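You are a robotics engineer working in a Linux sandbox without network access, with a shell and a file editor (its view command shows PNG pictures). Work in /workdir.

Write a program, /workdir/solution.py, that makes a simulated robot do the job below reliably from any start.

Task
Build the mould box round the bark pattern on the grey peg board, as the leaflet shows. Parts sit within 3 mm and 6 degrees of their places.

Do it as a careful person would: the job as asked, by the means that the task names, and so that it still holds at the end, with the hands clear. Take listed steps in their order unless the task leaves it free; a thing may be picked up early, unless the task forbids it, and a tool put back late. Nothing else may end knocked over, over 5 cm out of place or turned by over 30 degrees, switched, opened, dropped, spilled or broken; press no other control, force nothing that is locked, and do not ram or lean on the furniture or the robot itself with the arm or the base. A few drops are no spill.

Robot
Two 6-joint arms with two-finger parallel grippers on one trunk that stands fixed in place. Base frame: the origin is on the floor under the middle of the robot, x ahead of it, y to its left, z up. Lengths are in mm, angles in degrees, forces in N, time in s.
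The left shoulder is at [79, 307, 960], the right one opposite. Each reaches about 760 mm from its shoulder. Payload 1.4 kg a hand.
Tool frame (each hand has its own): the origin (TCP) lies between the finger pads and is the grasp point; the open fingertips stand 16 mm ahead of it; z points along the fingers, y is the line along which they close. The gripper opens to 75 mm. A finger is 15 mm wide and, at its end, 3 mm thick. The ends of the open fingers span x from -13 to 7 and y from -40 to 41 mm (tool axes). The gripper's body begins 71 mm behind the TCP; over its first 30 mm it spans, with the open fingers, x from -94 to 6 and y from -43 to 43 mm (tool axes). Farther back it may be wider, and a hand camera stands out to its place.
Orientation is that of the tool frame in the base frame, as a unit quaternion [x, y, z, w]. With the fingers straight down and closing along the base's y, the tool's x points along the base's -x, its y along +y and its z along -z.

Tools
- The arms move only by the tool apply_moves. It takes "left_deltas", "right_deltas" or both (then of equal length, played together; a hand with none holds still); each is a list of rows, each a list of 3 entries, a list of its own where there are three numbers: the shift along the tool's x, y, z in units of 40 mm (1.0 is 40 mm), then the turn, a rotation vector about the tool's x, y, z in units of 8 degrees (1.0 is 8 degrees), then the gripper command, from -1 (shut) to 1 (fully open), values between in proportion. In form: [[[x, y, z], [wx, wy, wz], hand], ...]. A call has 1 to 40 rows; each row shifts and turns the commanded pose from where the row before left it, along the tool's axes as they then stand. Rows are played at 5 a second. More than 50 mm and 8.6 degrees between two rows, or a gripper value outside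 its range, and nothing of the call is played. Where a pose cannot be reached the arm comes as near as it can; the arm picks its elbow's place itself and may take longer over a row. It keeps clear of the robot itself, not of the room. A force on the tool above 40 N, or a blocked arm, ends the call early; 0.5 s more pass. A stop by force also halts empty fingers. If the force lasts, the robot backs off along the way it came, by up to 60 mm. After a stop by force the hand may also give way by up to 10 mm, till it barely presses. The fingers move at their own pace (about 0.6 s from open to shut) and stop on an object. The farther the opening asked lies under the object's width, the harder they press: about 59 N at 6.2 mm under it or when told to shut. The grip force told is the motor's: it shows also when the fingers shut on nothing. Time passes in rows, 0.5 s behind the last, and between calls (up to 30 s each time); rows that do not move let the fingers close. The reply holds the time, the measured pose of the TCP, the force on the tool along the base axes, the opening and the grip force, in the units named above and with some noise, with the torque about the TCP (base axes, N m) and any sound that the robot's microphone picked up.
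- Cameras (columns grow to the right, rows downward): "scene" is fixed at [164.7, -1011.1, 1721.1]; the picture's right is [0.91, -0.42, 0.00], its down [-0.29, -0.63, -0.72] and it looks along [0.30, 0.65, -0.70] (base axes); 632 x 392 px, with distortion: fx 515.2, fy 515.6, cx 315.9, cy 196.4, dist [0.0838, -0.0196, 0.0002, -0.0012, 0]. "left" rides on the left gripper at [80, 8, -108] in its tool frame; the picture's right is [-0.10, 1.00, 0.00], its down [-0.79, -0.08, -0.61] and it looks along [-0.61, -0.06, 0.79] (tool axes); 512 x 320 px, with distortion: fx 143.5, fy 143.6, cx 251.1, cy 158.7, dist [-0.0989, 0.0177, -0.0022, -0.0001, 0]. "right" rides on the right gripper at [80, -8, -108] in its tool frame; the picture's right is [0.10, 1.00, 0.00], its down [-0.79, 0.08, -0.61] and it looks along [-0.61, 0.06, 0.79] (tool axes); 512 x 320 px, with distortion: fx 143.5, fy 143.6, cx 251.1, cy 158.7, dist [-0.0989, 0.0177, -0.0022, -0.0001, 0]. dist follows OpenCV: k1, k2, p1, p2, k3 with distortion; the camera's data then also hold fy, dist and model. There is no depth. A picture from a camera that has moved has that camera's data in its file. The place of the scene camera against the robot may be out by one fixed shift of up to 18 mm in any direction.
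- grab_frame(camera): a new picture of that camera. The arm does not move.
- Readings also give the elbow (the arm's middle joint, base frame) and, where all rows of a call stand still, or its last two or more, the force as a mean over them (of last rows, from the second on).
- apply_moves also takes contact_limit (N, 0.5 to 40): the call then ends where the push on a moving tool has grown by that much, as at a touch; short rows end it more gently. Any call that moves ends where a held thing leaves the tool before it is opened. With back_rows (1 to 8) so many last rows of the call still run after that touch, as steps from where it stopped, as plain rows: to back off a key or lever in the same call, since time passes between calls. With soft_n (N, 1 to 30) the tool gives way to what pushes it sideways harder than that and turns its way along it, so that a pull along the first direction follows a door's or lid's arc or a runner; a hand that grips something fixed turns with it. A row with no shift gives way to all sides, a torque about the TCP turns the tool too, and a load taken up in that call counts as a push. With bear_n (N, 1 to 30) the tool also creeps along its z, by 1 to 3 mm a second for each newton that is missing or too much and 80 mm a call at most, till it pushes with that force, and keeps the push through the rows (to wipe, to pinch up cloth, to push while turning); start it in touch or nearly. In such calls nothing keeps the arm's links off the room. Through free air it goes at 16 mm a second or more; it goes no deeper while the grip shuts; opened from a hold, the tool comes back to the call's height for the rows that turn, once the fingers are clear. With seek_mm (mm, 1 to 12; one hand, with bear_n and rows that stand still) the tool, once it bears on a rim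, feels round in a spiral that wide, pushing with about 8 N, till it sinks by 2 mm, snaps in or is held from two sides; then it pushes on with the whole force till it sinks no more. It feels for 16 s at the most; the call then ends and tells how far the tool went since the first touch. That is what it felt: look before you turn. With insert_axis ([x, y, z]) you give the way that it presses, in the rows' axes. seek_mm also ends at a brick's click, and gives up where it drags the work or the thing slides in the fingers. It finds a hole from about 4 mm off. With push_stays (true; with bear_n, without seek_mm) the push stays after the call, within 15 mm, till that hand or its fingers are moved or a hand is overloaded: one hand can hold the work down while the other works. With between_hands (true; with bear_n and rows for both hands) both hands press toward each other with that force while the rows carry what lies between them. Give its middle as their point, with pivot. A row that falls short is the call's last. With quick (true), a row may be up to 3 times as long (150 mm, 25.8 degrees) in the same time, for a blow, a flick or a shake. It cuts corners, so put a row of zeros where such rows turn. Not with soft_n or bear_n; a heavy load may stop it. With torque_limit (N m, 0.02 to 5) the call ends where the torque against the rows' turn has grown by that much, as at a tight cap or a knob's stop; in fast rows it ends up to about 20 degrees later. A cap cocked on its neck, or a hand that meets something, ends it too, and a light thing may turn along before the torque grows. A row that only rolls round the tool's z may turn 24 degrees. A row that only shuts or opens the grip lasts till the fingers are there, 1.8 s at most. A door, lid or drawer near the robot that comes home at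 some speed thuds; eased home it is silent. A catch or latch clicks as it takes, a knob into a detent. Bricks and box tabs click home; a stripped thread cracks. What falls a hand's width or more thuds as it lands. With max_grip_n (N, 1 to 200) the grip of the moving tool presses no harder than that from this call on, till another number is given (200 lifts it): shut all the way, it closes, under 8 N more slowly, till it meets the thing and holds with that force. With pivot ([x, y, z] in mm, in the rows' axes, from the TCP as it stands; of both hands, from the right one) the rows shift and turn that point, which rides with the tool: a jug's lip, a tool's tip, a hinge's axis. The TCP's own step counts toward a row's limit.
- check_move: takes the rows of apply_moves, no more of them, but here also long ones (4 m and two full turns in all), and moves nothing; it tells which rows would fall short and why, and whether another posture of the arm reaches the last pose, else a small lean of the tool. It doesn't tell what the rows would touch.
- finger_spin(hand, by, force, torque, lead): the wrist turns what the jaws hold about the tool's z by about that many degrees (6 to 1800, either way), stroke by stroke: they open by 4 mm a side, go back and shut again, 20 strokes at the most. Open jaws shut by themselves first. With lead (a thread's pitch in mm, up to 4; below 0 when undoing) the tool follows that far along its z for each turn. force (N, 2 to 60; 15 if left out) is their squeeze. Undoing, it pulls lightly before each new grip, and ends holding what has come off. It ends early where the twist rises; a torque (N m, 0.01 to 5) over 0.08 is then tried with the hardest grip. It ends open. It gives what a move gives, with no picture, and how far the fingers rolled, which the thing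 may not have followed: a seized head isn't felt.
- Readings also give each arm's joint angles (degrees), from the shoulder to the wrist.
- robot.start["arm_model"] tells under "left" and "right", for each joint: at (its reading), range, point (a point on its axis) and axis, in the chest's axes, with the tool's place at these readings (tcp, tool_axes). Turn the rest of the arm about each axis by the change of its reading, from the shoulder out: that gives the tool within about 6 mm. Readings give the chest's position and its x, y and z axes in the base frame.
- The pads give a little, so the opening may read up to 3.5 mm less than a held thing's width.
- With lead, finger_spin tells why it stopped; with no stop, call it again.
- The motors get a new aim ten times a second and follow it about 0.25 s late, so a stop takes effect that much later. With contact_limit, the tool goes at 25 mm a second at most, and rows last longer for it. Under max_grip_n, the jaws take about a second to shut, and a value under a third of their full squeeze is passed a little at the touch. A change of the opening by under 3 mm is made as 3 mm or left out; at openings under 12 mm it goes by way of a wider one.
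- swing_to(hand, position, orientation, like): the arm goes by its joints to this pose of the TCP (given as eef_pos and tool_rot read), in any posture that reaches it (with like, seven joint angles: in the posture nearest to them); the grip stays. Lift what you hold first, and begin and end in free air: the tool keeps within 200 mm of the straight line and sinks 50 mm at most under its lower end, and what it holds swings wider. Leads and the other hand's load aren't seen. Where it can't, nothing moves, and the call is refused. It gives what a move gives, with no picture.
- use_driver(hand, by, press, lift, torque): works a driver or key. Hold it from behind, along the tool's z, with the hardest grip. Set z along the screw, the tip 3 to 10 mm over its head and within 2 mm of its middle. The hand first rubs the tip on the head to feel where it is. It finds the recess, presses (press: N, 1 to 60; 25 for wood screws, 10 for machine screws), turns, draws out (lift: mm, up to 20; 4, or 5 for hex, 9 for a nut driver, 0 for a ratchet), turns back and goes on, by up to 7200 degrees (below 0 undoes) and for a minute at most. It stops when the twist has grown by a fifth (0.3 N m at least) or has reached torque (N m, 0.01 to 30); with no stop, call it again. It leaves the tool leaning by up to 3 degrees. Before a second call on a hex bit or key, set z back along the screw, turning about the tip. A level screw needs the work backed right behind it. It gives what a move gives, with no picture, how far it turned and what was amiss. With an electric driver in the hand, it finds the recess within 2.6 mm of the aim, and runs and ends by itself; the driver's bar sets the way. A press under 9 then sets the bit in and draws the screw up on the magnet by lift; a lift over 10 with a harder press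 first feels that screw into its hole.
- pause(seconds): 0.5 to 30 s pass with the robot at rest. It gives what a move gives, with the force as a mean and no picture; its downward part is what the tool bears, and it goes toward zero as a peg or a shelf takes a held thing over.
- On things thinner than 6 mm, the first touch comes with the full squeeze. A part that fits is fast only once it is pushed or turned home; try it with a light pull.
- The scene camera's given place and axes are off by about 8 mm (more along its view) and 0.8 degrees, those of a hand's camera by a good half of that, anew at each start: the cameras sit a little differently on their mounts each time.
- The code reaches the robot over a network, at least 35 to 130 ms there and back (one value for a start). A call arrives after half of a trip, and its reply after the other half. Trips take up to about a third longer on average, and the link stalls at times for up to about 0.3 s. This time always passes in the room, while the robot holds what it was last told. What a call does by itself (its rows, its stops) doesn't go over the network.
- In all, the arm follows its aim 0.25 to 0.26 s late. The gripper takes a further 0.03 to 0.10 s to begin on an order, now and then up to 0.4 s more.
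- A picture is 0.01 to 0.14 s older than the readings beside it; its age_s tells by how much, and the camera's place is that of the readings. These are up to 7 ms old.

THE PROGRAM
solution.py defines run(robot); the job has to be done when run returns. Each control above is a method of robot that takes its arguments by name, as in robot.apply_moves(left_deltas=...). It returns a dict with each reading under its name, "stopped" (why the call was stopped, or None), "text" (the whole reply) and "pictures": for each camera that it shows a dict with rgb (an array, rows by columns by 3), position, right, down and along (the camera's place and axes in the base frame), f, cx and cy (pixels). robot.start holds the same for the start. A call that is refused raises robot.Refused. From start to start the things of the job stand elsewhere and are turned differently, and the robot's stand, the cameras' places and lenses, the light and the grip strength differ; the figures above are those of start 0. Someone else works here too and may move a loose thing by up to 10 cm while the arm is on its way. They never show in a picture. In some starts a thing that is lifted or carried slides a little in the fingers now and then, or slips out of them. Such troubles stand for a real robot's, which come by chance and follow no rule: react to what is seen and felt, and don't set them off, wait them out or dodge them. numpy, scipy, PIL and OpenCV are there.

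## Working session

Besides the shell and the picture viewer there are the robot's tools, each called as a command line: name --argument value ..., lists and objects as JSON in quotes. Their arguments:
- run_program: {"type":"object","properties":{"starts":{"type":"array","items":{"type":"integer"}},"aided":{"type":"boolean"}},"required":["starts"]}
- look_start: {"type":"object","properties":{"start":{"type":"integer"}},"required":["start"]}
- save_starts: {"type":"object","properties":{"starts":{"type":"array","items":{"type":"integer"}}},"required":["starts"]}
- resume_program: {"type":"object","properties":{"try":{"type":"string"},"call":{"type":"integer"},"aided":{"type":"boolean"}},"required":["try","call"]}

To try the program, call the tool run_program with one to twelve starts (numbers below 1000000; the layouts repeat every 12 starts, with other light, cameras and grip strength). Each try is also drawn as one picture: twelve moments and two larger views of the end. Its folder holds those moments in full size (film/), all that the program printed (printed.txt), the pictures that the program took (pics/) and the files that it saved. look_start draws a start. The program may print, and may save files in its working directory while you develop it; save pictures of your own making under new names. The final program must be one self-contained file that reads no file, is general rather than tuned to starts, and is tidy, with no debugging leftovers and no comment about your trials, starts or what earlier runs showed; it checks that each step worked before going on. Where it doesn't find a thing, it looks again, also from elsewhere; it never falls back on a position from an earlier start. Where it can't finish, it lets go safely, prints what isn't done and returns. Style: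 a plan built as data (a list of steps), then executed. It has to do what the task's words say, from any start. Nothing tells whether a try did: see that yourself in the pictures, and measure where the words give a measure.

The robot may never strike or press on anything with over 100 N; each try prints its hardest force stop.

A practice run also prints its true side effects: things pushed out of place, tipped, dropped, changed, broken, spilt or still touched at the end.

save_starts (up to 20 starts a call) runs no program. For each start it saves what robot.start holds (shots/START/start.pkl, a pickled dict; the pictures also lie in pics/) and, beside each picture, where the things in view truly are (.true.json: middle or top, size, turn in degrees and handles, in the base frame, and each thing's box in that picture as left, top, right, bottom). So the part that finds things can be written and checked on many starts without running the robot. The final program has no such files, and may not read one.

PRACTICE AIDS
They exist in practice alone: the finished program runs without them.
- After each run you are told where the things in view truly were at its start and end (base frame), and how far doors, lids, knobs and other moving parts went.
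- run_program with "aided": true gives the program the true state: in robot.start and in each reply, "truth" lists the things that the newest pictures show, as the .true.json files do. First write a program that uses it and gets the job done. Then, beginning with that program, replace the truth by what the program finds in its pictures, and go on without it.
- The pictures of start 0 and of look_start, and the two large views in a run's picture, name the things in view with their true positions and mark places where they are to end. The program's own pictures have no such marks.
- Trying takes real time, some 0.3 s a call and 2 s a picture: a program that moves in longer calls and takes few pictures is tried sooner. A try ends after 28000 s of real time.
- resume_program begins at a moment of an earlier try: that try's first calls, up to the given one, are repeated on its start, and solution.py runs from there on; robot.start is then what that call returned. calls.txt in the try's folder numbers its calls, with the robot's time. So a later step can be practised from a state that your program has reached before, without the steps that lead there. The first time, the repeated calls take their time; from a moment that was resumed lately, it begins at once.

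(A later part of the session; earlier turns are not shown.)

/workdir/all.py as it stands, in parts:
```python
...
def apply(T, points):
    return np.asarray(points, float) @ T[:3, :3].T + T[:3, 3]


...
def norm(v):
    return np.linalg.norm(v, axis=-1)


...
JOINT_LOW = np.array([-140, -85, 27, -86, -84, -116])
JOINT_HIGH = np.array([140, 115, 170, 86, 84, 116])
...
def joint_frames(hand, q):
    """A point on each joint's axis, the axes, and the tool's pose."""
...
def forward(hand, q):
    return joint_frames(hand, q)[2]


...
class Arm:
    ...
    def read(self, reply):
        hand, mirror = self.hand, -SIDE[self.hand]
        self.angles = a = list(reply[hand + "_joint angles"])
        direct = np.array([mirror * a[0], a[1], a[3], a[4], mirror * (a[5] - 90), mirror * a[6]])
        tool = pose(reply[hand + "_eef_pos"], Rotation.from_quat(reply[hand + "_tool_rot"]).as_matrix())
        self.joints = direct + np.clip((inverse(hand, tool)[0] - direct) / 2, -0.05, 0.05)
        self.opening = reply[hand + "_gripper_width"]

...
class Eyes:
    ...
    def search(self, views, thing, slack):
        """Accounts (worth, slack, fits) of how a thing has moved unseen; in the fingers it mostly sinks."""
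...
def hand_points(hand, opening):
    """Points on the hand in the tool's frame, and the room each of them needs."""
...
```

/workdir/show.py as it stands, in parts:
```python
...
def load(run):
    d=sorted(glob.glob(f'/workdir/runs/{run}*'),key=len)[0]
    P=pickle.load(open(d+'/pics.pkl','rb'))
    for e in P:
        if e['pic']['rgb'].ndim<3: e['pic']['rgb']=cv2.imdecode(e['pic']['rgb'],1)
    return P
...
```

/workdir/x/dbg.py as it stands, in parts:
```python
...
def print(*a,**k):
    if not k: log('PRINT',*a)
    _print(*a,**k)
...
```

run_program --starts '[108,109,110,111,112,113,114,115,116,117,118,119]' --aided true

```text
start 108: the program ran to its end; ended at 1316 s after 862 calls; force stops 0; side effects: none; picture: runs/029_start108/film.png
truly, at the start (base frame, mm): peg board middle [482.0, -165.0, 762.0], turned 96.0 degrees; corner post middle [685.0, -340.0, 773.0], turned -38.0 degrees; corner post middle [657.0, -135.0, 773.0], turned -63.0 degrees; corner post middle [764.0, -420.0, 773.0], turned 170.0 degrees; corner post middle [414.0, -518.0, 773.0], turned -83.0 degrees; long mould wall middle [561.0, 221.0, 777.0], turned -2.0 degrees; notched mould wall middle [559.0, 171.0, 777.0], turned -2.0 degrees; long mould wall middle [558.0, 121.0, 777.0], turned -2.0 degrees; notched mould wall middle [556.0, 71.0, 777.0], turned -2.0 degrees; bark pattern middle [410.0, 51.0, 749.0], turned 124.0 degrees; wooden bridge middle [397.0, -391.0, 750.0], turned 78.0 degrees; sprue pin middle [698.0, -235.0, 774.0], turned 170.0 degrees; vent pin middle [501.0, -403.0, 779.0], turned -109.0 degrees; silicone beaker middle [465.0, 440.0, 918.0], turned -90.0 degrees; air filter middle [465.0, 365.0, 896.0], turned -90.0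 degrees; blue pump valve middle [555.0, 380.0, 905.0], turned -90.0 degrees
truly, at the end (base frame, mm): peg board middle [482.0, -165.0, 762.0], turned 96.0 degrees; corner post middle [440.0, -240.0, 795.0], turned 6.0 degrees; corner post middle [424.0, -101.0, 795.0], turned -85.0 degrees; corner post middle [524.0, -90.0, 795.0], turned -173.0 degrees; corner post middle [540.0, -229.0, 795.0], turned 96.0 degrees; long mould wall middle [432.0, -170.0, 793.0], turned -83.0 degrees; notched mould wall middle [475.0, -95.0, 793.0], turned 6.0 degrees; long mould wall middle [532.0, -160.0, 793.0], turned -84.0 degrees; notched mould wall middle [491.0, -234.0, 793.0], turned 6.0 degrees; bark pattern middle [482.0, -164.0, 771.0], turned 96.0 degrees; wooden bridge middle [483.0, -166.0, 820.0], turned -84.0 degrees; sprue pin middle [481.0, -144.0, 814.0], turned 99.0 degrees; vent pin middle [486.0, -190.0, 814.0], turned -49.0 degrees; air filter middle [465.0, 365.0, 896.0], turned -90.0 degrees; silicone beaker middle [465.0, 440.0, 918.0], turned -90.0 degrees; blue pump valve middle [555.0, 380.0, 905.0], turned -90.0 degrees
Setback: the post has slid in the fingers.
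Setback: the right arm is held back.
Setback: the post is not where it was.
Setback: the left arm is held back.
Setback: the long wall has slid in the fingers.
Setback: the long wall has slid in the fingers.
The mould box is built.

start 109: the program ran to its end; ended at 908 s after 634 calls; force stops 0; side effects: none; picture: runs/029_start109/film.png
truly, at the start (base frame, mm): peg board middle [389.0, -177.0, 762.0], turned -16.0 degrees; corner post middle [487.0, -411.0, 773.0], turned 166.0 degrees; corner post middle [584.0, -526.0, 773.0], turned -52.0 degrees; corner post middle [626.0, -71.0, 773.0], turned 148.0 degrees; corner post middle [628.0, -299.0, 773.0], turned -12.0 degrees; long mould wall middle [545.0, 205.0, 777.0], turned 5.0 degrees; notched mould wall middle [550.0, 155.0, 777.0], turned 5.0 degrees; long mould wall middle [554.0, 105.0, 777.0], turned 5.0 degrees; notched mould wall middle [559.0, 55.0, 777.0], turned 5.0 degrees; bark pattern middle [362.0, 95.0, 749.0], turned 1.0 degrees; wooden bridge middle [308.0, -470.0, 750.0], turned -100.0 degrees; sprue pin middle [384.0, -519.0, 774.0], turned 142.0 degrees; vent pin middle [381.0, -416.0, 779.0], turned -85.0 degrees; silicone beaker middle [365.0, 440.0, 918.0], turned -90.0 degrees; air filter middle [365.0, 365.0, 896.0], turned -90.0 degrees; blue pump valve middle [455.0, 380.0, 905.0], turned -90.0 degrees
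truly, at the end (base frame, mm): peg board middle [389.0, -176.0, 762.0], turned -16.0 degrees; corner post middle [336.0, -109.0, 795.0], turned -106.0 degrees; corner post middle [308.0, -205.0, 795.0], turned -16.0 degrees; corner post middle [471.0, -148.0, 795.0], turned 164.0 degrees; corner post middle [443.0, -244.0, 795.0], turned 74.0 degrees; long mould wall middle [403.0, -129.0, 793.0], turned -16.0 degrees; notched mould wall middle [322.0, -157.0, 793.0], turned -106.0 degrees; long mould wall middle [377.0, -224.0, 793.0], turned -16.0 degrees; notched mould wall middle [457.0, -195.0, 793.0], turned 74.0 degrees; bark pattern middle [389.0, -176.0, 771.0], turned -16.0 degrees; wooden bridge middle [390.0, -177.0, 820.0], turned -16.0 degrees; sprue pin middle [369.0, -171.0, 814.0], turned -157.0 degrees; vent pin middle [414.0, -183.0, 814.0], turned -40.0 degrees; air filter middle [365.0, 365.0, 896.0], turned -90.0 degrees; silicone beaker middle [365.0, 440.0, 918.0], turned -90.0 degrees; blue pump valve middle [455.0, 380.0, 905.0], turned -90.0 degrees
The mould box is built.

start 110: the program ran to its end; ended at 986 s after 739 calls; force stops 0; side effects: none; picture: runs/029_start110/film.png
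truly, at the start (base frame, mm): peg board middle [523.0, 39.0, 762.0], turned 176.0 degrees; corner post middle [565.0, -116.0, 773.0], turned 34.0 degrees; corner post middle [438.0, -215.0, 773.0], turned 77.0 degrees; corner post middle [432.0, -270.0, 773.0], turned 6.0 degrees; corner post middle [686.0, -115.0, 773.0], turned -30.0 degrees; long mould wall middle [628.0, 363.0, 777.0], turned -24.0 degrees; notched mould wall middle [607.0, 317.0, 777.0], turned -24.0 degrees; long mould wall middle [586.0, 272.0, 777.0], turned -24.0 degrees; notched mould wall middle [566.0, 226.0, 777.0], turned -24.0 degrees; bark pattern middle [401.0, 202.0, 749.0], turned -30.0 degrees; wooden bridge middle [354.0, -262.0, 750.0], turned 67.0 degrees; sprue pin middle [693.0, -214.0, 774.0], turned 131.0 degrees; vent pin middle [550.0, -252.0, 779.0], turned -79.0 degrees; silicone beaker middle [416.0, 640.0, 918.0], turned -90.0 degrees; small slotted disc middle [436.0, -515.0, 752.0], turned -73.0 degrees; large slotted disc middle [441.0, -645.0, 752.0], turned -90.0 degrees
truly, at the end (base frame, mm): peg board middle [487.0, 59.0, 762.0], turned -169.0 degrees; corner post middle [428.0, -3.0, 795.0], turned 10.0 degrees; corner post middle [565.0, 23.0, 795.0], turned 101.0 degrees; corner post middle [547.0, 122.0, 795.0], turned -169.0 degrees; corner post middle [410.0, 95.0, 795.0], turned -79.0 degrees; long mould wall middle [497.0, 10.0, 793.0], turned 10.0 degrees; notched mould wall middle [556.0, 73.0, 793.0], turned -79.0 degrees; long mould wall middle [479.0, 109.0, 793.0], turned 11.0 degrees; notched mould wall middle [419.0, 47.0, 793.0], turned -79.0 degrees; bark pattern middle [487.0, 60.0, 771.0], turned 10.0 degrees; wooden bridge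 middle [489.0, 60.0, 820.0], turned 11.0 degrees; sprue pin middle [467.0, 57.0, 814.0], turned 158.0 degrees; vent pin middle [513.0, 65.0, 814.0], turned -50.0 degrees; air filter middle [416.0, 565.0, 896.0], turned -90.0 degrees; silicone beaker middle [416.0, 640.0, 918.0], turned -90.0 degrees; small slotted disc middle [436.0, -515.0, 752.0], turned -73.0 degrees
Setback: the right arm stopped in row 14 (right hand): the arm was blocked; the commanded pose is now the measured one.
Setback: the post has slid in the fingers.
The mould box is built.

start 111: the program ran to its end; ended at 908 s after 629 calls; force stops 0; side effects: none; picture: runs/029_start111/film.png
truly, at the start (base frame, mm): peg board middle [496.0, -110.0, 762.0], turned -89.0 degrees; corner post middle [621.0, -148.0, 773.0], turned 70.0 degrees; corner post middle [581.0, -403.0, 773.0], turned -100.0 degrees; corner post middle [337.0, -133.0, 773.0], turned 45.0 degrees; corner post middle [641.0, -213.0, 773.0], turned -37.0 degrees; long mould wall middle [538.0, 222.0, 777.0], turned 1.0 degrees; notched mould wall middle [539.0, 172.0, 777.0], turned 1.0 degrees; long mould wall middle [539.0, 122.0, 777.0], turned 1.0 degrees; notched mould wall middle [540.0, 72.0, 777.0], turned 1.0 degrees; bark pattern middle [421.0, 227.0, 749.0], turned 175.0 degrees; wooden bridge middle [619.0, -276.0, 750.0], turned 171.0 degrees; sprue pin middle [675.0, -26.0, 774.0], turned 11.0 degrees; vent pin middle [431.0, -340.0, 779.0], turned -95.0 degrees; air filter middle [415.0, 415.0, 896.0], turned -90.0 degrees; silicone beaker middle [415.0, 490.0, 918.0], turned -90.0 degrees; blue pump valve middle [505.0, 430.0, 905.0], turned -90.0 degrees
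truly, at the end (base frame, mm): peg board middle [496.0, -110.0, 762.0], turned -89.0 degrees; corner post middle [545.0, -39.0, 795.0], turned -179.0 degrees; corner post middle [445.0, -41.0, 795.0], turned -89.0 degrees; corner post middle [548.0, -179.0, 795.0], turned 91.0 degrees; corner post middle [447.0, -180.0, 795.0], turned 2.0 degrees; long mould wall middle [446.0, -111.0, 793.0], turned -89.0 degrees; notched mould wall middle [496.0, -40.0, 793.0], turned 1.0 degrees; long mould wall middle [547.0, -108.0, 793.0], turned 91.0 degrees; notched mould wall middle [498.0, -179.0, 793.0], turned 1.0 degrees; bark pattern middle [496.0, -110.0, 771.0], turned 91.0 degrees; wooden bridge middle [497.0, -111.0, 820.0], turned -89.0 degrees; sprue pin middle [497.0, -89.0, 814.0], turned -33.0 degrees; vent pin middle [497.0, -134.0, 814.0], turned -96.0 degrees; air filter middle [415.0, 415.0, 896.0], turned -90.0 degrees; silicone beaker middle [415.0, 490.0, 918.0], turned -90.0 degrees; blue pump valve middle [505.0, 430.0, 905.0], turned -90.0 degrees
The mould box is built.

start 112: the program ran to its end; ended at 1220 s after 870 calls; force stops 0; side effects: none; picture: runs/029_start112/film.png
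truly, at the start (base frame, mm): peg board middle [627.0, 35.0, 762.0], turned 5.0 degrees; corner post middle [640.0, -259.0, 773.0], turned 49.0 degrees; corner post middle [467.0, -7.0, 773.0], turned 67.0 degrees; corner post middle [521.0, -331.0, 773.0], turned 121.0 degrees; corner post middle [752.0, -262.0, 773.0], turned -56.0 degrees; long mould wall middle [586.0, 332.0, 777.0], turned -25.0 degrees; notched mould wall middle [565.0, 287.0, 777.0], turned -25.0 degrees; long mould wall middle [544.0, 241.0, 777.0], turned -25.0 degrees; notched mould wall middle [523.0, 196.0, 777.0], turned -25.0 degrees; bark pattern middle [388.0, 286.0, 749.0], turned 76.0 degrees; wooden bridge middle [667.0, -92.0, 750.0], turned 178.0 degrees; sprue pin middle [553.0, -174.0, 774.0], turned -82.0 degrees; vent pin middle [416.0, -152.0, 779.0], turned -85.0 degrees; air filter middle [466.0, 565.0, 896.0], turned -90.0 degrees; pin block middle [413.0, -122.0, 758.0], turned -85.0 degrees; silicone beaker middle [466.0, 640.0, 918.0], turned -90.0 degrees
truly, at the end (base frame, mm): peg board middle [586.0, 45.0, 762.0], turned 25.0 degrees; corner post middle [671.0, 28.0, 795.0], turned 115.0 degrees; corner post middle [544.0, -29.0, 795.0], turned 24.0 degrees; corner post middle [629.0, 119.0, 795.0], turned -156.0 degrees; corner post middle [502.0, 61.0, 795.0], turned -64.0 degrees; long mould wall middle [566.0, 90.0, 793.0], turned 24.0 degrees; notched mould wall middle [649.0, 74.0, 793.0], turned -65.0 degrees; long mould wall middle [607.0, 0.0, 793.0], turned -155.0 degrees; notched mould wall middle [523.0, 17.0, 793.0], turned -65.0 degrees; bark pattern middle [587.0, 45.0, 771.0], turned 24.0 degrees; wooden bridge middle [588.0, 46.0, 820.0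], turned -155.0 degrees; sprue pin middle [609.0, 55.0, 814.0], turned -88.0 degrees; vent pin middle [566.0, 36.0, 814.0], turned -25.0 degrees; air filter middle [466.0, 565.0, 896.0], turned -90.0 degrees; silicone beaker middle [466.0, 640.0, 918.0], turned -90.0 degrees; small slotted disc middle [486.0, -515.0, 752.0], turned -73.0 degrees
Setback: the bridge is not where it was.
The mould box is built.

start 113: the program ran to its end; ended at 979 s after 707 calls; force stops 0; side effects: none; picture: runs/029_start113/film.png
truly, at the start (base frame, mm): peg board middle [507.0, -82.0, 762.0], turned -84.0 degrees; corner post middle [365.0, -182.0, 773.0], turned 72.0 degrees; corner post middle [585.0, -497.0, 773.0], turned -87.0 degrees; corner post middle [694.0, -126.0, 773.0], turned 43.0 degrees; corner post middle [641.0, -315.0, 773.0], turned -87.0 degrees; long mould wall middle [544.0, 224.0, 777.0], turned -6.0 degrees; notched mould wall middle [539.0, 175.0, 777.0], turned -6.0 degrees; long mould wall middle [534.0, 125.0, 777.0], turned -6.0 degrees; notched mould wall middle [528.0, 75.0, 777.0], turned -6.0 degrees; bark pattern middle [389.0, 258.0, 749.0], turned 174.0 degrees; wooden bridge middle [497.0, -417.0, 750.0], turned -176.0 degrees; sprue pin middle [700.0, -269.0, 774.0], turned 179.0 degrees; vent pin middle [393.0, -331.0, 779.0], turned -118.0 degrees; silicone beaker middle [415.0, 490.0, 918.0], turned -90.0 degrees; air filter middle [415.0, 415.0, 896.0], turned -90.0 degrees; blue pump valve middle [505.0, 430.0, 905.0], turned -90.0 degrees
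truly, at the end (base frame, mm): peg board middle [507.0, -82.0, 762.0], turned -84.0 degrees; corner post middle [565.0, -146.0, 795.0], turned 96.0 degrees; corner post middle [450.0, -18.0, 795.0], turned -84.0 degrees; corner post middle [465.0, -156.0, 795.0], turned 6.0 degrees; corner post middle [549.0, -7.0, 795.0], turned -174.0 degrees; long mould wall middle [457.0, -86.0, 793.0], turned -84.0 degrees; notched mould wall middle [500.0, -12.0, 793.0], turned 6.0 degrees; long mould wall middle [557.0, -77.0, 793.0], turned -84.0 degrees; notched mould wall middle [516.0, -151.0, 793.0], turned 6.0 degrees; bark pattern middle [507.0, -81.0, 771.0], turned 96.0 degrees; wooden bridge middle [508.0, -80.0, 820.0], turned -84.0 degrees; sprue pin middle [506.0, -58.0, 814.0], turned -119.0 degrees; vent pin middle [511.0, -104.0, 814.0], turned -128.0 degrees; air filter middle [415.0, 415.0, 896.0], turned -90.0 degrees; silicone beaker middle [415.0, 490.0, 918.0], turned -90.0 degrees; blue pump valve middle [505.0, 430.0, 905.0], turned -90.0 degrees
The mould box is built.

start 114: the program ran to its end; ended at 1235 s after 874 calls; force stops 0; side effects: none; picture: runs/029_start114/film.png
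truly, at the start (base frame, mm): peg board middle [576.0, -49.0, 762.0], turned -77.0 degrees; corner post middle [406.0, -212.0, 773.0], turned -150.0 degrees; corner post middle [670.0, -329.0, 773.0], turned -98.0 degrees; corner post middle [410.0, -130.0, 773.0], turned 157.0 degrees; corner post middle [686.0, -413.0, 773.0], turned -132.0 degrees; long mould wall middle [562.0, 268.0, 777.0], turned -9.0 degrees; notched mould wall middle [555.0, 218.0, 777.0], turned -9.0 degrees; long mould wall middle [547.0, 169.0, 777.0], turned -9.0 degrees; notched mould wall middle [540.0, 119.0, 777.0], turned -9.0 degrees; bark pattern middle [538.0, 347.0, 749.0], turned -8.0 degrees; wooden bridge middle [561.0, -431.0, 750.0], turned -8.0 degrees; sprue pin middle [587.0, -240.0, 774.0], turned 104.0 degrees; vent pin middle [490.0, -286.0, 779.0], turned -125.0 degrees; wall rack middle [551.0, 194.0, 750.0], turned -99.0 degrees; small slotted disc middle [486.0, -615.0, 752.0], turned -73.0 degrees; air filter middle [465.0, 465.0, 896.0], turned -90.0 degrees
truly, at the end (base frame, mm): peg board middle [537.0, -41.0, 762.0], turned -56.0 degrees; corner post middle [540.0, 45.0, 795.0], turned -145.0 degrees; corner post middle [535.0, -127.0, 795.0], turned 34.0 degrees; corner post middle [618.0, -71.0, 795.0], turned 124.0 degrees; corner post middle [457.0, -11.0, 795.0], turned -57.0 degrees; long mould wall middle [497.0, -69.0, 793.0], turned -56.0 degrees; notched mould wall middle [499.0, 17.0, 793.0], turned 34.0 degrees; long mould wall middle [579.0, -13.0, 793.0], turned -56.0 degrees; notched mould wall middle [577.0, -98.0, 793.0], turned 34.0 degrees; bark pattern middle [537.0, -41.0, 771.0], turned -56.0 degrees; wooden bridge middle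 [539.0, -42.0, 820.0], turned 124.0 degrees; sprue pin middle [552.0, -59.0, 814.0], turned 162.0 degrees; vent pin middle [526.0, -22.0, 814.0], turned -123.0 degrees; air filter middle [465.0, 465.0, 896.0], turned -90.0 degrees; silicone beaker middle [466.0, 540.0, 918.0], turned -90.0 degrees; blue pump valve middle [555.0, 480.0, 905.0], turned -90.0 degrees
Setback: the notched wall has slid in the fingers.
The mould box is built.

start 115: the program ran to its end; ended at 895 s after 642 calls; force stops 0; side effects: none; picture: runs/029_start115/film.png
truly, at the start (base frame, mm): peg board middle [503.0, 24.0, 762.0], turned -92.0 degrees; corner post middle [527.0, -129.0, 773.0], turned 44.0 degrees; corner post middle [598.0, -372.0, 773.0], turned -171.0 degrees; corner post middle [636.0, -78.0, 773.0], turned -147.0 degrees; corner post middle [426.0, -120.0, 773.0], turned -38.0 degrees; long mould wall middle [581.0, 338.0, 777.0], turned -9.0 degrees; notched mould wall middle [573.0, 288.0, 777.0], turned -9.0 degrees; long mould wall middle [565.0, 239.0, 777.0], turned -9.0 degrees; notched mould wall middle [556.0, 190.0, 777.0], turned -9.0 degrees; bark pattern middle [428.0, 249.0, 749.0], turned 176.0 degrees; wooden bridge middle [532.0, -248.0, 750.0], turned 73.0 degrees; sprue pin middle [644.0, -131.0, 774.0], turned 131.0 degrees; vent pin middle [415.0, -281.0, 779.0], turned -96.0 degrees; air filter middle [416.0, 515.0, 896.0], turned -90.0 degrees; silicone beaker middle [416.0, 590.0, 918.0], turned -90.0 degrees; blue pump valve middle [506.0, 530.0, 905.0], turned -90.0 degrees
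truly, at the end (base frame, mm): peg board middle [503.0, 24.0, 762.0], turned -92.0 degrees; corner post middle [551.0, -47.0, 795.0], turned 88.0 degrees; corner post middle [455.0, 95.0, 795.0], turned -92.0 degrees; corner post middle [555.0, 93.0, 795.0], turned 178.0 degrees; corner post middle [451.0, -45.0, 795.0], turned -1.0 degrees; long mould wall middle [553.0, 23.0, 793.0], turned -91.0 degrees; notched mould wall middle [501.0, -46.0, 793.0], turned -1.0 degrees; long mould wall middle [453.0, 25.0, 793.0], turned -91.0 degrees; notched mould wall middle [504.0, 94.0, 793.0], turned -1.0 degrees; bark pattern middle [503.0, 24.0, 771.0], turned 89.0 degrees; wooden bridge middle [503.0, 25.0, 820.0], turned 89.0 degrees; sprue pin middle [503.0, 3.0, 814.0], turned 158.0 degrees; vent pin middle [504.0, 49.0, 814.0], turned -10.0 degrees; air filter middle [416.0, 515.0, 896.0], turned -90.0 degrees; silicone beaker middle [416.0, 590.0, 918.0], turned -90.0 degrees; blue pump valve middle [506.0, 530.0, 905.0], turned -90.0 degrees
Setback: the long wall has slid in the fingers.
The mould box is built.

start 116: the program ran to its end; ended at 934 s after 676 calls; force stops 0; side effects: none; picture: runs/029_start116/film.png
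truly, at the start (base frame, mm): peg board middle [359.0, -168.0, 762.0], turned -80.0 degrees; corner post middle [553.0, -285.0, 773.0], turned 13.0 degrees; corner post middle [534.0, -459.0, 773.0], turned 117.0 degrees; corner post middle [546.0, -27.0, 773.0], turned 52.0 degrees; corner post middle [538.0, -351.0, 773.0], turned -141.0 degrees; long mould wall middle [536.0, 214.0, 777.0], turned -5.0 degrees; notched mould wall middle [531.0, 164.0, 777.0], turned -5.0 degrees; long mould wall middle [526.0, 114.0, 777.0], turned -5.0 degrees; notched mould wall middle [522.0, 64.0, 777.0], turned -5.0 degrees; bark pattern middle [525.0, -210.0, 749.0], turned -19.0 degrees; wooden bridge middle [305.0, -404.0, 750.0], turned 72.0 degrees; sprue pin middle [501.0, -515.0, 774.0], turned 86.0 degrees; vent pin middle [408.0, -454.0, 779.0], turned -81.0 degrees; air filter middle [365.0, 365.0, 896.0], turned -90.0 degrees; silicone beaker middle [365.0, 440.0, 918.0], turned -90.0 degrees; blue pump valve middle [455.0, 380.0, 905.0], turned -90.0 degrees
truly, at the end (base frame, mm): peg board middle [359.0, -168.0, 762.0], turned -80.0 degrees; corner post middle [396.0, -91.0, 795.0], turned -171.0 degrees; corner post middle [298.0, -108.0, 795.0], turned -80.0 degrees; corner post middle [420.0, -229.0, 795.0], turned 100.0 degrees; corner post middle [322.0, -245.0, 795.0], turned 10.0 degrees; long mould wall middle [310.0, -177.0, 793.0], turned -80.0 degrees; notched mould wall middle [348.0, -99.0, 793.0], turned 10.0 degrees; long mould wall middle [409.0, -160.0, 793.0], turned -80.0 degrees; notched mould wall middle [371.0, -237.0, 793.0], turned 10.0 degrees; bark pattern middle [359.0, -168.0, 771.0], turned 100.0 degrees; wooden bridge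 middle [359.0, -168.0, 820.0], turned -80.0 degrees; sprue pin middle [356.0, -146.0, 814.0], turned 173.0 degrees; vent pin middle [363.0, -191.0, 814.0], turned -68.0 degrees; air filter middle [365.0, 365.0, 896.0], turned -90.0 degrees; silicone beaker middle [365.0, 440.0, 918.0], turned -90.0 degrees; blue pump valve middle [455.0, 380.0, 905.0], turned -90.0 degrees
Setback: the long wall has slid in the fingers.
The mould box is built.

start 117: the program ran to its end; ended at 904 s after 614 calls; force stops 0; side effects: none; picture: runs/029_start117/film.png
truly, at the start (base frame, mm): peg board middle [495.0, -148.0, 762.0], turned -27.0 degrees; corner post middle [364.0, -498.0, 773.0], turned 139.0 degrees; corner post middle [416.0, -557.0, 773.0], turned 21.0 degrees; corner post middle [300.0, -214.0, 773.0], turned -6.0 degrees; corner post middle [595.0, -338.0, 773.0], turned 169.0 degrees; long mould wall middle [589.0, 170.0, 777.0], turned -38.0 degrees; notched mould wall middle [558.0, 131.0, 777.0], turned -38.0 degrees; long mould wall middle [527.0, 92.0, 777.0], turned -38.0 degrees; notched mould wall middle [496.0, 53.0, 777.0], turned -38.0 degrees; bark pattern middle [338.0, 68.0, 749.0], turned -97.0 degrees; wooden bridge middle [287.0, -349.0, 750.0], turned 90.0 degrees; sprue pin middle [322.0, -153.0, 774.0], turned -129.0 degrees; vent pin middle [424.0, -402.0, 779.0], turned -87.0 degrees; silicone beaker middle [365.0, 440.0, 918.0], turned -90.0 degrees; air filter middle [365.0, 365.0, 896.0], turned -90.0 degrees; blue pump valve middle [455.0, 380.0, 905.0], turned -90.0 degrees
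truly, at the end (base frame, mm): peg board middle [495.0, -148.0, 762.0], turned -27.0 degrees; corner post middle [455.0, -72.0, 795.0], turned -116.0 degrees; corner post middle [535.0, -225.0, 795.0], turned 63.0 degrees; corner post middle [410.0, -161.0, 795.0], turned -28.0 degrees; corner post middle [580.0, -135.0, 795.0], turned 153.0 degrees; long mould wall middle [518.0, -104.0, 793.0], turned -27.0 degrees; notched mould wall middle [433.0, -116.0, 793.0], turned -117.0 degrees; long mould wall middle [472.0, -194.0, 793.0], turned -27.0 degrees; notched mould wall middle [557.0, -179.0, 793.0], turned -117.0 degrees; bark pattern middle [494.0, -148.0, 771.0], turned 153.0 degrees; wooden bridge middle [495.0, -148.0, 820.0], turned 153.0 degrees; sprue pin middle [515.0, -158.0, 814.0], turned 168.0 degrees; vent pin middle [474.0, -137.0, 814.0], turned -94.0 degrees; air filter middle [365.0, 365.0, 896.0], turned -90.0 degrees; silicone beaker middle [365.0, 440.0, 918.0], turned -90.0 degrees; blue pump valve middle [455.0, 380.0, 905.0], turned -90.0 degrees
The mould box is built.

start 118: the program ran to its end; ended at 850 s after 613 calls; force stops 0; side effects: none; picture: runs/029_start118/film.png
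truly, at the start (base frame, mm): peg board middle [406.0, -167.0, 762.0], turned -82.0 degrees; corner post middle [262.0, -196.0, 773.0], turned 47.0 degrees; corner post middle [405.0, -492.0, 773.0], turned 55.0 degrees; corner post middle [554.0, -187.0, 773.0], turned 57.0 degrees; corner post middle [549.0, -313.0, 773.0], turned 144.0 degrees; long mould wall middle [520.0, 146.0, 777.0], turned -4.0 degrees; notched mould wall middle [517.0, 96.0, 777.0], turned -4.0 degrees; long mould wall middle [514.0, 47.0, 777.0], turned -4.0 degrees; notched mould wall middle [511.0, -3.0, 777.0], turned -4.0 degrees; bark pattern middle [381.0, 18.0, 749.0], turned 39.0 degrees; wooden bridge middle [338.0, -438.0, 750.0], turned 85.0 degrees; sprue pin middle [537.0, -135.0, 774.0], turned 118.0 degrees; vent pin middle [501.0, -451.0, 779.0], turned -70.0 degrees; silicone beaker middle [365.0, 440.0, 918.0], turned -90.0 degrees; air filter middle [365.0, 365.0, 896.0], turned -90.0 degrees; blue pump valve middle [455.0, 380.0, 905.0], turned -90.0 degrees
truly, at the end (base frame, mm): peg board middle [406.0, -167.0, 762.0], turned -82.0 degrees; corner post middle [367.0, -244.0, 795.0], turned 9.0 degrees; corner post middle [446.0, -91.0, 795.0], turned -172.0 degrees; corner post middle [466.0, -229.0, 795.0], turned 98.0 degrees; corner post middle [347.0, -105.0, 795.0], turned -82.0 degrees; long mould wall middle [357.0, -175.0, 793.0], turned -82.0 degrees; notched mould wall middle [397.0, -98.0, 793.0], turned 8.0 degrees; long mould wall middle [456.0, -160.0, 793.0], turned 99.0 degrees; notched mould wall middle [417.0, -236.0, 793.0], turned 9.0 degrees; bark pattern middle [406.0, -167.0, 771.0], turned 99.0 degrees; wooden bridge middle [407.0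, -166.0, 820.0], turned -81.0 degrees; sprue pin middle [404.0, -144.0, 814.0], turned -175.0 degrees; vent pin middle [410.0, -190.0, 814.0], turned -6.0 degrees; air filter middle [365.0, 365.0, 896.0], turned -90.0 degrees; silicone beaker middle [365.0, 440.0, 918.0], turned -90.0 degrees; blue pump valve middle [455.0, 380.0, 905.0], turned -90.0 degrees
The mould box is built.

start 119: the program ran to its end; ended at 921 s after 690 calls; force stops 0; side effects: none; picture: runs/029_start119/film.png
truly, at the start (base frame, mm): peg board middle [468.0, -152.0, 762.0], turned -65.0 degrees; corner post middle [553.0, -344.0, 773.0], turned -100.0 degrees; corner post middle [612.0, -387.0, 773.0], turned -119.0 degrees; corner post middle [694.0, -491.0, 773.0], turned 154.0 degrees; corner post middle [644.0, -244.0, 773.0], turned -11.0 degrees; long mould wall middle [512.0, 176.0, 777.0], turned -1.0 degrees; notched mould wall middle [510.0, 126.0, 777.0], turned -1.0 degrees; long mould wall middle [509.0, 76.0, 777.0], turned -1.0 degrees; notched mould wall middle [508.0, 26.0, 777.0], turned -1.0 degrees; bark pattern middle [371.0, 185.0, 749.0], turned 170.0 degrees; wooden bridge middle [274.0, -85.0, 750.0], turned 76.0 degrees; sprue pin middle [322.0, -352.0, 774.0], turned 163.0 degrees; vent pin middle [483.0, -411.0, 779.0], turned -93.0 degrees; wall rack middle [510.0, 101.0, 750.0], turned -91.0 degrees; air filter middle [365.0, 365.0, 896.0], turned -90.0 degrees; small slotted disc middle [386.0, -715.0, 752.0], turned -73.0 degrees
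truly, at the end (base frame, mm): peg board middle [468.0, -152.0, 762.0], turned -65.0 degrees; corner post middle [543.0, -194.0, 795.0], turned 116.0 degrees; corner post middle [394.0, -109.0, 795.0], turned -65.0 degrees; corner post middle [484.0, -67.0, 795.0], turned -155.0 degrees; corner post middle [453.0, -237.0, 795.0], turned 25.0 degrees; long mould wall middle [513.0, -131.0, 793.0], turned -65.0 degrees; notched mould wall middle [439.0, -88.0, 793.0], turned 25.0 degrees; long mould wall middle [424.0, -174.0, 793.0], turned -65.0 degrees; notched mould wall middle [499.0, -215.0, 793.0], turned 25.0 degrees; bark pattern middle [469.0, -152.0, 771.0], turned 114.0 degrees; wooden bridge middle [469.0, -152.0, 820.0], turned -65.0 degrees; sprue pin middle [460.0, -132.0, 814.0], turned -122.0 degrees; vent pin middle [480.0, -173.0, 814.0], turned -69.0 degrees; air filter middle [365.0, 365.0, 896.0], turned -90.0 degrees; silicone beaker middle [365.0, 440.0, 918.0], turned -90.0 degrees; blue pump valve middle [455.0, 380.0, 905.0], turned -90.0 degrees
The mould box is built.
```

```bash
cd /workdir; n=$(grep -n "blocked" runs/029_start110/debug.txt | head -1 | cut -d: -f1); sed -n "$((n-10)),$((n+14))p" runs/029_start110/debug.txt | cut -c1-190; echo; grep -n -B7 -A5 "held back" runs/029_start108/debug.txt | cut -c1-190
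```

```text
[303 449s]   pressed [-0.1  0.4  0.6] lag [ 0.1  0.3  0.7 -0.7 -0.6 -0.3] F [1.3, -1.4, 0.5] open 29.7
[304 450s]   pressed [-0.   0.4 10.2] lag [-0.4  1.2  1.3 -2.1 -0.5 -0.1] F [0.1, 0.1, 4.9] open 29.7
[310 455s]   pic 66 l board0:0.86,0.83 post11:0.62,0.70   
[310 455s]   SEATED post11 [-0.2 -0.1  0.8  0.3  0.2  0.2]
[310 455s] PICK post12 right [ 689.5 -114.7  739.8] yaw -30 tilt 0 pitch 65>65 tcp [  0.  -10.   60.6] cost 13.2 -> [411.   95.1 761.2] yaw -79 tilt 0 seat
[319 474s]   pic 68 r board0:0.84 post12:0.71   
[322 477s]   pic 69 r board0:0.72 post12:0.63   
[326 482s]   settled [-0.1  0.3 -0.2] rot [-0.1  0.2 -0.1] 
[327 483s]   hold 29.7 [ 0.6 -0.4  0.1  0.1 -0.2 -0.2]
[330 486s]   pic 70 r board0:0.73/s3 post12:0.73  inhand [ 0.3 -0.1  0.3  0.1 -0.5 -0.3] err [1.3 1.7 1.5] tilt 1/1
[332 492s]    !! stopped in row 14 (right hand): the arm was blocked; the commanded pose is now the measured one []
[332 492s] PRINT Setback: the right arm stopped in row 14 (right hand): the arm was blocked; the commanded pose is now the measured one.
[334 494s] ONWARD 4.745142284171928 [414.3  93.6 761.2] yaw -79 tilt 0 True
[339 501s]   watch (array([491.9, 238. , 871. ]), '228')
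[342 502s]   pic 71 r board0:0.82,0.83 post12:0.58,0.63/s8  inhand [ 2.4 -0.1  4.3  0.2 -0.5 -0.1] err [-0.4  0.3  1.1] tilt 1/1
[342 502s] PRINT Setback: the post has slid in the fingers.
[343 505s] ONWARD 4.732150269194284 [412.1  94.4 761. ] yaw -79 tilt 0 True
[350 514s]   watch (array([524.1, 203.9, 869. ]), '187')
[353 515s]   pic 73 r board0:0.85,0.86 post12:0.60,0.74  inhand [ 2.4 -0.   3.9  0.4 -0.7  0.2] err [-0.7 -0.1  1.8] tilt 1/1
[357 520s]   pic 75 r board0:0.65,0.85 post12:0.58,0.60  inhand [ 2.3  0.1  3.8  0.4 -0.6  0.2] err [-0.7 -0.6  1.4] tilt 1/1
[363 527s]   settled [-0.1 -0.5  0.1] rot [-0.  -0.3  0.2] 
[364 529s]   pressed [-0.4  0.5  0.1] lag [ 0.1  0.3 -0.7 -2.  -0.6 -0.1] F [-3.0, -4.9, 0.3] open 29.4
[365 530s]   pressed [ 0.8 -0.6  9.2] lag [-0.1  1.8  0.3 -3.1 -0.3  0.7] F [-4.1, -2.8, 6.9] open 29.4
[371 535s]   pic 77 r board0:0.84,0.87 post12:0.70,0.66   
[371 535s]   SEATED post12 [-0.1  0.3  0.8  0.3 -0.3  0.3]

78-[218 348s]   pic 46 r post9:0.62   
79-[225 356s]   settled [ 0.1 -0.9  0.4] rot [-0.3 -0.4  0.1] 
80-[226 358s]   hold 29.8 [ 0.7  0.4  0.1  0.2  0.3 -0. ]
81-[229 360s]   pic 47 r post9:0.80/s18  inhand [-34.3  -0.1   0.9  -0.1  13.8  -0. ] err [46.1 -0.4 30.3] tilt 14/50
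82-[235 378s]   watch (array([420.4, -77.1, 866.7]), '299')
83-[238 379s]   pic 48 r board0:0.76,0.86 post9:0.79,0.27  inhand [-34.3  -0.    0.6  -0.1  15.4  -0. ] err [-35.5  -1.3  40.4] tilt 3/65
84-[242 384s]   pic 50 r board0:0.63,0.82 post9:0.60,0.26  inhand [-34.5  -0.1   0.8  -0.1  16.8   0. ] err [-34.6  -0.   41. ] tilt 2/66
85:[244 387s] PRINT Setback: the right arm is held back.
86-[245 389s] ONWARD 10.10654659844102 [420.   20.  738.5] yaw 105 tilt 0 False
87-[252 405s]   watch (array([348.5, 135. , 864. ]), '215')
88-[255 406s]   pic 52 r *post9:0.33,0.36  inhand [-34.5  -0.1   0.8  -0.1  16.8   0. ] err [-35.   -5.2  42.6] tilt 1/68
89-[258 411s]   settled [-0.  -0.4  0.1] rot [ 0.1  0.2 -0.1] 
90-[259 413s]   pressed [-0.6 -0.9 -0.1] lag [-0.1  0.9 -0.1 -0.4 -0.5  0. ] F [-4.4, -2.4, 3.1] open 29.1
--
134-[369 609s]   pic 75 l board0:0.84 post9:0.72   
135-[372 612s]   pic 76 l board0:0.92 post9:0.72   
136-[375 616s]   settled [-0.9 -0.4 -0.7] rot [-0.2 -0.1  0.2] 
137-[376 617s]   hold 29.6 [ 0.9 -0.   0.5  0.4  0.3 -0.4]
138-[379 620s]   pic 77 l board0:0.91 post9:0.71  inhand [ 0.8 -0.1  0.8 -0.   0.3 -0.2] err [-1.5  2.4  0.9] tilt 89/89
139-[384 631s]   watch (array([ 421.4, -108.4,  869.2]), '175')
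140-[387 632s]   pic 78 l post9:0.63,0.63  inhand [ 0.7 -0.1  0.1  0.2  0.6 -0. ] err [-1.  2.  2.] tilt 2/2
141:[388 637s] PRINT Setback: the left arm is held back.
142-[389 638s] ONWARD 11.780407387046372 [420.   20.  738.5] yaw 165 tilt 0 False
143-[396 652s]   watch (array([ 490.7, -107.1,  869. ]), '178')
144-[399 653s]   pic 80 l post9:0.64,0.72  inhand [ 0.8 -0.   0.1  0.1  0.7  0.1] err [-1.1  1.4  1.9] tilt 2/2
145-[402 660s]   settled [-0.7 -0.   0.1] rot [ 0.  -0.2  0.1] 
146-[403 662s]   pressed [ 3.8 -4.1  7.6] lag [ 0.3  0.7 -0.6 -0.8  0.3 -0.2] F [-4.4, 3.2, 5.7] open 29.6
```

```bash
cd /workdir; export OMP_NUM_THREADS=1; sed -n 74,78p runs/029_start108/debug.txt | cut -c1-190; python3 - <<'E'
from show import *
P=load('029_start108')
for i in range(45,53):
    T=P[i]['truth'] or []
    print(i,P[i]['h'],P[i]['call'],[(t['centre'],t['yaw'],t['tilt']) for t in T if t['name']=='corner post'][:3], 'lag',np.round(P[i]['lag'],1))
E
python3 show.py 029_start108 46 47 48 49
```

```text
[208 326s]   pic 43 r board0:0.69,0.86 post11:0.57,0.67   
[208 326s]   SEATED post11 [ 1.6  0.4  0.7  0.7 -0.2  2.6]
[208 326s] PICK post9 right [ 417.5 -520.   738.3] yaw -83 tilt 0 pitch 15>15 tcp [ 0.  0. 36.] cost 2.0 -> [ 541.5 -228.3  759.9] yaw 96 tilt 0 seat
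[215 346s]   pic 45 r post9:0.68   
[218 348s]   pic 46 r post9:0.62   
45 right 215 [([440.0, -240.0, 795.0], 6.0, 0), ([425.0, -100.0, 795.0], -83.0, 0), ([764.0, -420.0, 773.0], 170.0, 0)] lag [-0.1  0.7 -0.6  0.4  0.4  0.5]
46 right 218 [([440.0, -240.0, 795.0], 6.0, 0), ([425.0, -100.0, 795.0], -83.0, 0), ([764.0, -420.0, 773.0], 170.0, 0)] lag [-0.1  0.7  0.4 -0.4  0.2  0.2]
47 right 229 [([440.0, -240.0, 795.0], 6.0, 0), ([425.0, -100.0, 795.0], -83.0, 0), ([764.0, -420.0, 773.0], 170.0, 0)] lag [ 0.2 -1.4 -0.4 -0.1 -0.3 -0. ]
48 right 237 [([440.0, -240.0, 795.0], 6.0, 0), ([425.0, -100.0, 795.0], -83.0, 0), ([764.0, -420.0, 773.0], 170.0, 0)] lag [ 0.3  0.9 -1.7  0.9 -0.6 -0.6]
49 left 238 [([440.0, -240.0, 795.0], 6.0, 0), ([425.0, -100.0, 795.0], -83.0, 0), ([764.0, -420.0, 773.0], 170.0, 0)] lag [-0.2  0.8 -0.7 -0.  -0.6 -0.4]
50 right 241 [([440.0, -240.0, 795.0], 6.0, 0), ([425.0, -100.0, 795.0], -83.0, 0), ([764.0, -420.0, 773.0], 170.0, 0)] lag [-0.1  1.7  0.3 -0.8 -0.8 -0.5]
51 left 242 [([440.0, -240.0, 795.0], 6.0, 0), ([425.0, -100.0, 795.0], -83.0, 0), ([764.0, -420.0, 773.0], 170.0, 0)] lag [-0.2  0.9 -0.8  0.1 -0.6 -0.5]
52 right 254 [([440.0, -240.0, 795.0], 6.0, 0), ([425.0, -100.0, 795.0], -83.0, 0), ([764.0, -420.0, 773.0], 170.0, 0)] lag [-0.  -1.  -0.5  0.2  0.1 -0. ]
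```

View /workdir/v/a.png

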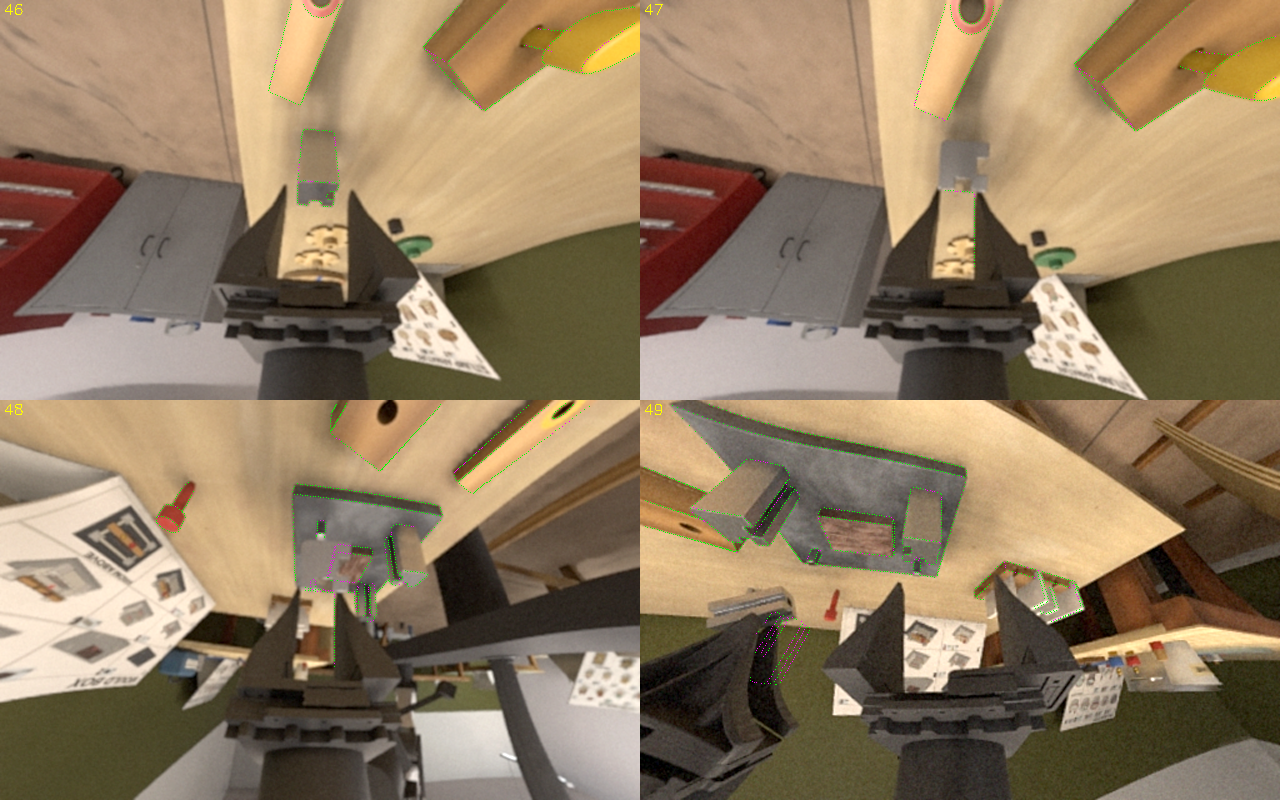

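```bash
cd /workdir; export OMP_NUM_THREADS=1 OPENBLAS_NUM_THREADS=1; python3 - <<'E'
import glob,re,pickle,numpy as np
rows=[];own=[]
for d in sorted(glob.glob('runs/02[5-9]_*')):
    try: P=pickle.load(open(d+'/pics.pkl','rb'));L=open(d+'/debug.txt').read().split('\n')
    except: continue
    for k,l in enumerate(L):
        m=re.search(r'pic (\d+) .*inhand.*err \[(.*?)\] tilt (\d+)/(\d+)',l)
        if not m: continue
        i=int(m.group(1));kind=P[i]['load'];tag=kind.replace(' wall','W').replace(' pin','')
        ms=[x for x in re.findall(r'([*?]?)'+tag+r'\d+:([\d.,-]+)(/s\d+)?',l)]
        if len(ms)!=1: continue
        star,sup,sl=ms[0];sup=sup.split(',');err=np.linalg.norm(np.array(m.group(2).split(),float));dt=abs(int(m.group(3))-int(m.group(4)))
        def n(j):
            f=[f for f in P[i+j].get('fits',[]) if f[0]==kind and sup[j]!='-' and abs(f[1]-float(sup[j]))<0.006]
            return f[0][3] if f else 0
        if star: continue
        if len(sup)==2 and sup[1]!='-' and float(sup[1])<0.38: print('W',d[5:],i,tag,sup,sl,n(0),n(1),'err %.0f dt %d'%(err,dt))
        elif err>7 or dt>7: print('E',d[5:],i,tag,sup,sl,[n(j) for j in range(len(sup))],'err %.0f dt %d'%(err,dt))
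        elif sl and len(sup)==1: own.append((tag,n(0)))
print(sorted(own))
E
```

```text
E 025_start66 68 post ['0.75']  [77] err 323 dt 0
E 025_start66 70 post ['0.66']  [77] err 97 dt 0
E 025_start66 71 post ['0.76']  [78] err 300 dt 0
E 025_start66 72 post ['0.67']  [77] err 362 dt 1
E 025_start66 73 post ['0.80']  [77] err 636 dt 1
E 025_start66 74 post ['0.65']  [77] err 572 dt 0
E 025_start66 75 post ['0.65']  [77] err 289 dt 1Traceback (most recent call last):
  File "<stdin>", line 9, in <module>
AttributeError: 'NoneType' object has no attribute 'replace'
```

```bash
cd /workdir; export OMP_NUM_THREADS=1 OPENBLAS_NUM_THREADS=1; python3 - <<'E' | cut -c1-600 | head -70
import glob,re,pickle,numpy as np
rows=[];own=[]
for d in sorted(glob.glob('runs/02[6-9]_*')):
    try: P=pickle.load(open(d+'/pics.pkl','rb'));L=open(d+'/debug.txt').read().split('\n')
    except: continue
    if '028_start98' in d: continue
    for k,l in enumerate(L):
        m=re.search(r'pic (\d+) .*inhand.*err \[(.*?)\] tilt (\d+)/(\d+)',l)
        if not m: continue
        i=int(m.group(1));kind=P[i]['load']
        if not kind: continue
        tag=kind.replace(' wall','W').replace(' pin','')
        ms=[x for x in re.findall(r'([*?]?)'+tag+r'\d+:([\d.,-]+)(/s\d+)?',l)]
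        if len(ms)!=1: continue
        star,sup,sl=ms[0];sup=sup.split(',');err=np.linalg.norm(np.array(m.group(2).split(),float));dt=abs(int(m.group(3))-int(m.group(4)))
        def n(j):
            f=[f for f in P[i+j].get('fits',[]) if f[0]==kind and sup[j]!='-' and abs(f[1]-float(sup[j]))<0.006]
            return f[0][3] if f else 0
        if star: continue
        if len(sup)==2 and sup[1]!='-' and float(sup[1])<0.38: print('W',d[5:],i,tag,sup,sl,n(0),n(1),'err %.0f dt %d'%(err,dt))
        elif 7<err<90 or dt>7: print('E',d[5:],i,tag,sup,sl,[n(j) for j in range(len(sup))],'err %.0f dt %d'%(err,dt))
        elif sl and len(sup)==1: own.append((tag,n(0)))
print(sorted(own))
E
```

```text
E 026_start76 208 longW ['0.61', '0.81'] /s8 [75, 158] err 3 dt 10
E 026_start76 501 longW ['0.54', '0.78'] /s8 [71, 120] err 4 dt 14
E 026_start76 510 longW ['0.48', '0.77'] /s18 [74, 120] err 4 dt 16
E 026_start77 36 post ['0.71'] /s8 [81] err 10 dt 6
W 026_start79 28 post ['0.79', '0.37']  92 62 err 2 dt 1
W 027_start84 33 pattern ['0.67', '0.30']  124 74 err 1 dt 1
W 027_start84 35 pattern ['0.65', '0.36']  124 74 err 1 dt 1
W 027_start84 37 pattern ['0.67', '0.34']  124 71 err 1 dt 0
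E 027_start88 77 pattern ['0.58']  [110] err 21 dt 0
E 027_start88 78 pattern ['0.52', '0.49']  [110, 110] err 22 dt 0
W 027_start91 28 post ['0.61', '0.34']  87 60 err 2 dt 1
W 027_start91 118 bridge ['0.61', '0.30']  171 175 err 2 dt 0
W 028_start102 71 post ['0.79', '0.36'] /s18 86 47 err 10 dt 4
W 028_start102 73 post ['0.70', '0.30']  86 258 err 11 dt 13
E 029_start108 47 post ['0.80'] /s18 [42] err 55 dt 36
W 029_start108 48 post ['0.79', '0.27']  42 166 err 54 dt 62
W 029_start108 50 post ['0.60', '0.26']  42 147 err 54 dt 64
[('post', 165)]
```

```bash
cd /workdir; export OMP_NUM_THREADS=1 OPENBLAS_NUM_THREADS=1; grep -l "blocked\|by force\|force on" runs/02[4-9]_*/printed.txt; python3 - <<'E'
from show import *
P=load('029_start110')
np.set_printoptions(precision=0,suppress=True,linewidth=170)
for i in (70,71): print(i,P[i]['h'],P[i]['joints'],P[i]['lag'])
a,b=P[70]['joints'],P[71]['joints']
T0=forward('right',a)
pts,needs=hand_points('right',75)
for f in np.linspace(0,1,9):
    q=a+(b-a)*f;F=joint_frames('right',q);T=F[2]
    print('%.2f'%f,q,'tcp',T[:3,3],'cam',apply(T,[80,-8,-108]),'wrist',F[0][4],'elbow',F[0][2])
print([(t['name'][:8],t['centre']) for t in P[71]['truth']+P[72]['truth']][:16])
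print(JOINT_LOW,JOINT_HIGH)
E
sed -n 328,341p runs/029_start110/calls.txt | tr '\n' ';'; ls runs/029_start110/film
```

```text
runs/027_start88/printed.txt
runs/028_start98/printed.txt
runs/029_start110/printed.txt
70 right [  6.  78.  33.  23. -49. -30.] [ 0. -1. -1. -0. -0.  0.]
71 right [ 57.  30. 101.  -1.  39.  25.] [ 0.  0. -1. -2.  1. -0.]
0.00 [  6.  78.  33.  23. -49. -30.] tcp [ 693. -124.  820.] cam [ 634. -243.  797.] wrist [ 639. -240.  935.] elbow [ 337. -271. 1015.]
0.12 [ 12.  72.  41.  20. -38. -23.] tcp [677. -76. 823.] cam [ 606. -190.  814.] wrist [ 621. -178.  950.] elbow [ 325. -242. 1042.]
0.25 [ 19.  66.  50.  17. -27. -16.] tcp [653. -33. 830.] cam [ 571. -140.  831.] wrist [ 593. -120.  965.] elbow [ 307. -216. 1068.]
0.38 [ 25.  60.  58.  14. -16.  -9.] tcp [622.   5. 838.] cam [530. -93. 846.] wrist [556. -68. 979.] elbow [ 285. -195. 1092.]
0.50 [31. 54. 67. 11. -5. -2.] tcp [586.  36. 848.] cam [484. -51. 860.] wrist [512. -24. 991.] elbow [ 259. -178. 1115.]
0.62 [38. 48. 75.  8.  6.  5.] tcp [546.  59. 860.] cam [434. -15. 871.] wrist [ 462.   12. 1002.] elbow [ 231. -167. 1137.]
0.75 [44. 42. 84.  5. 17. 11.] tcp [504.  75. 873.] cam [384.  14. 879.] wrist [ 408.   39. 1012.] elbow [ 201. -163. 1156.]
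0.88 [51. 36. 93.  2. 28. 18.] tcp [460.  83. 888.] cam [334.  35. 885.] wrist [ 352.   56. 1019.] elbow [ 171. -164. 1173.]
1.00 [ 57.  30. 101.  -1.  39.  25.] tcp [416.  83. 903.] cam [287.  47. 888.] wrist [ 296.   63. 1024.] elbow [ 143. -172. 1188.]
[('peg boar', [487.0, 59.0, 762.0]), ('corner p', [428.0, -3.0, 795.0]), ('corner p', [566.0, 23.0, 795.0]), ('corner p', [547.0, 122.0, 795.0]), ('corner p', [413.0, 96.0, 886.0]), ('long mou', [628.0, 363.0, 777.0]), ('notched ', [607.0, 317.0, 777.0]), ('long mou', [586.0, 272.0, 777.0]), ('notched ', [566.0, 226.0, 777.0]), ('bark pat', [487.0, 60.0, 771.0]), ('wooden b', [354.0, -262.0, 750.0]), ('sprue pi', [693.0, -214.0, 774.0]), ('vent pin', [550.0, -252.0, 779.0]), ('wall rac', [597.0, 294.0, 750.0]), ('air filt', [416.0, 565.0, 896.0]), ('blue pum', [506.0, 580.0, 905.0])]
[-140  -85   27  -86  -84 -116] [140 115 170  86  84 116]
328 485.4 s apply_moves;329 486.5 s pause;330 486.6 s grab_frame;331 489.0 s apply_moves;332 492.9 s apply_moves;333 493.7 s swing_to;334 494.9 s apply_moves;335 496.3 s apply_moves;336 497.1 s apply_moves;337 497.8 s swing_to;338 500.8 s apply_moves;339 501.6 s swing_to;340 502.6 s pause;341 502.7 s grab_frame;00_0s.png
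01_37s.png
02_65s.png
03_133s.png
04_166s.png
05_247s.png
06_308s.png
07_426s.png
08_528s.png
09_728s.png
10_853s.png
11_986s.png
```

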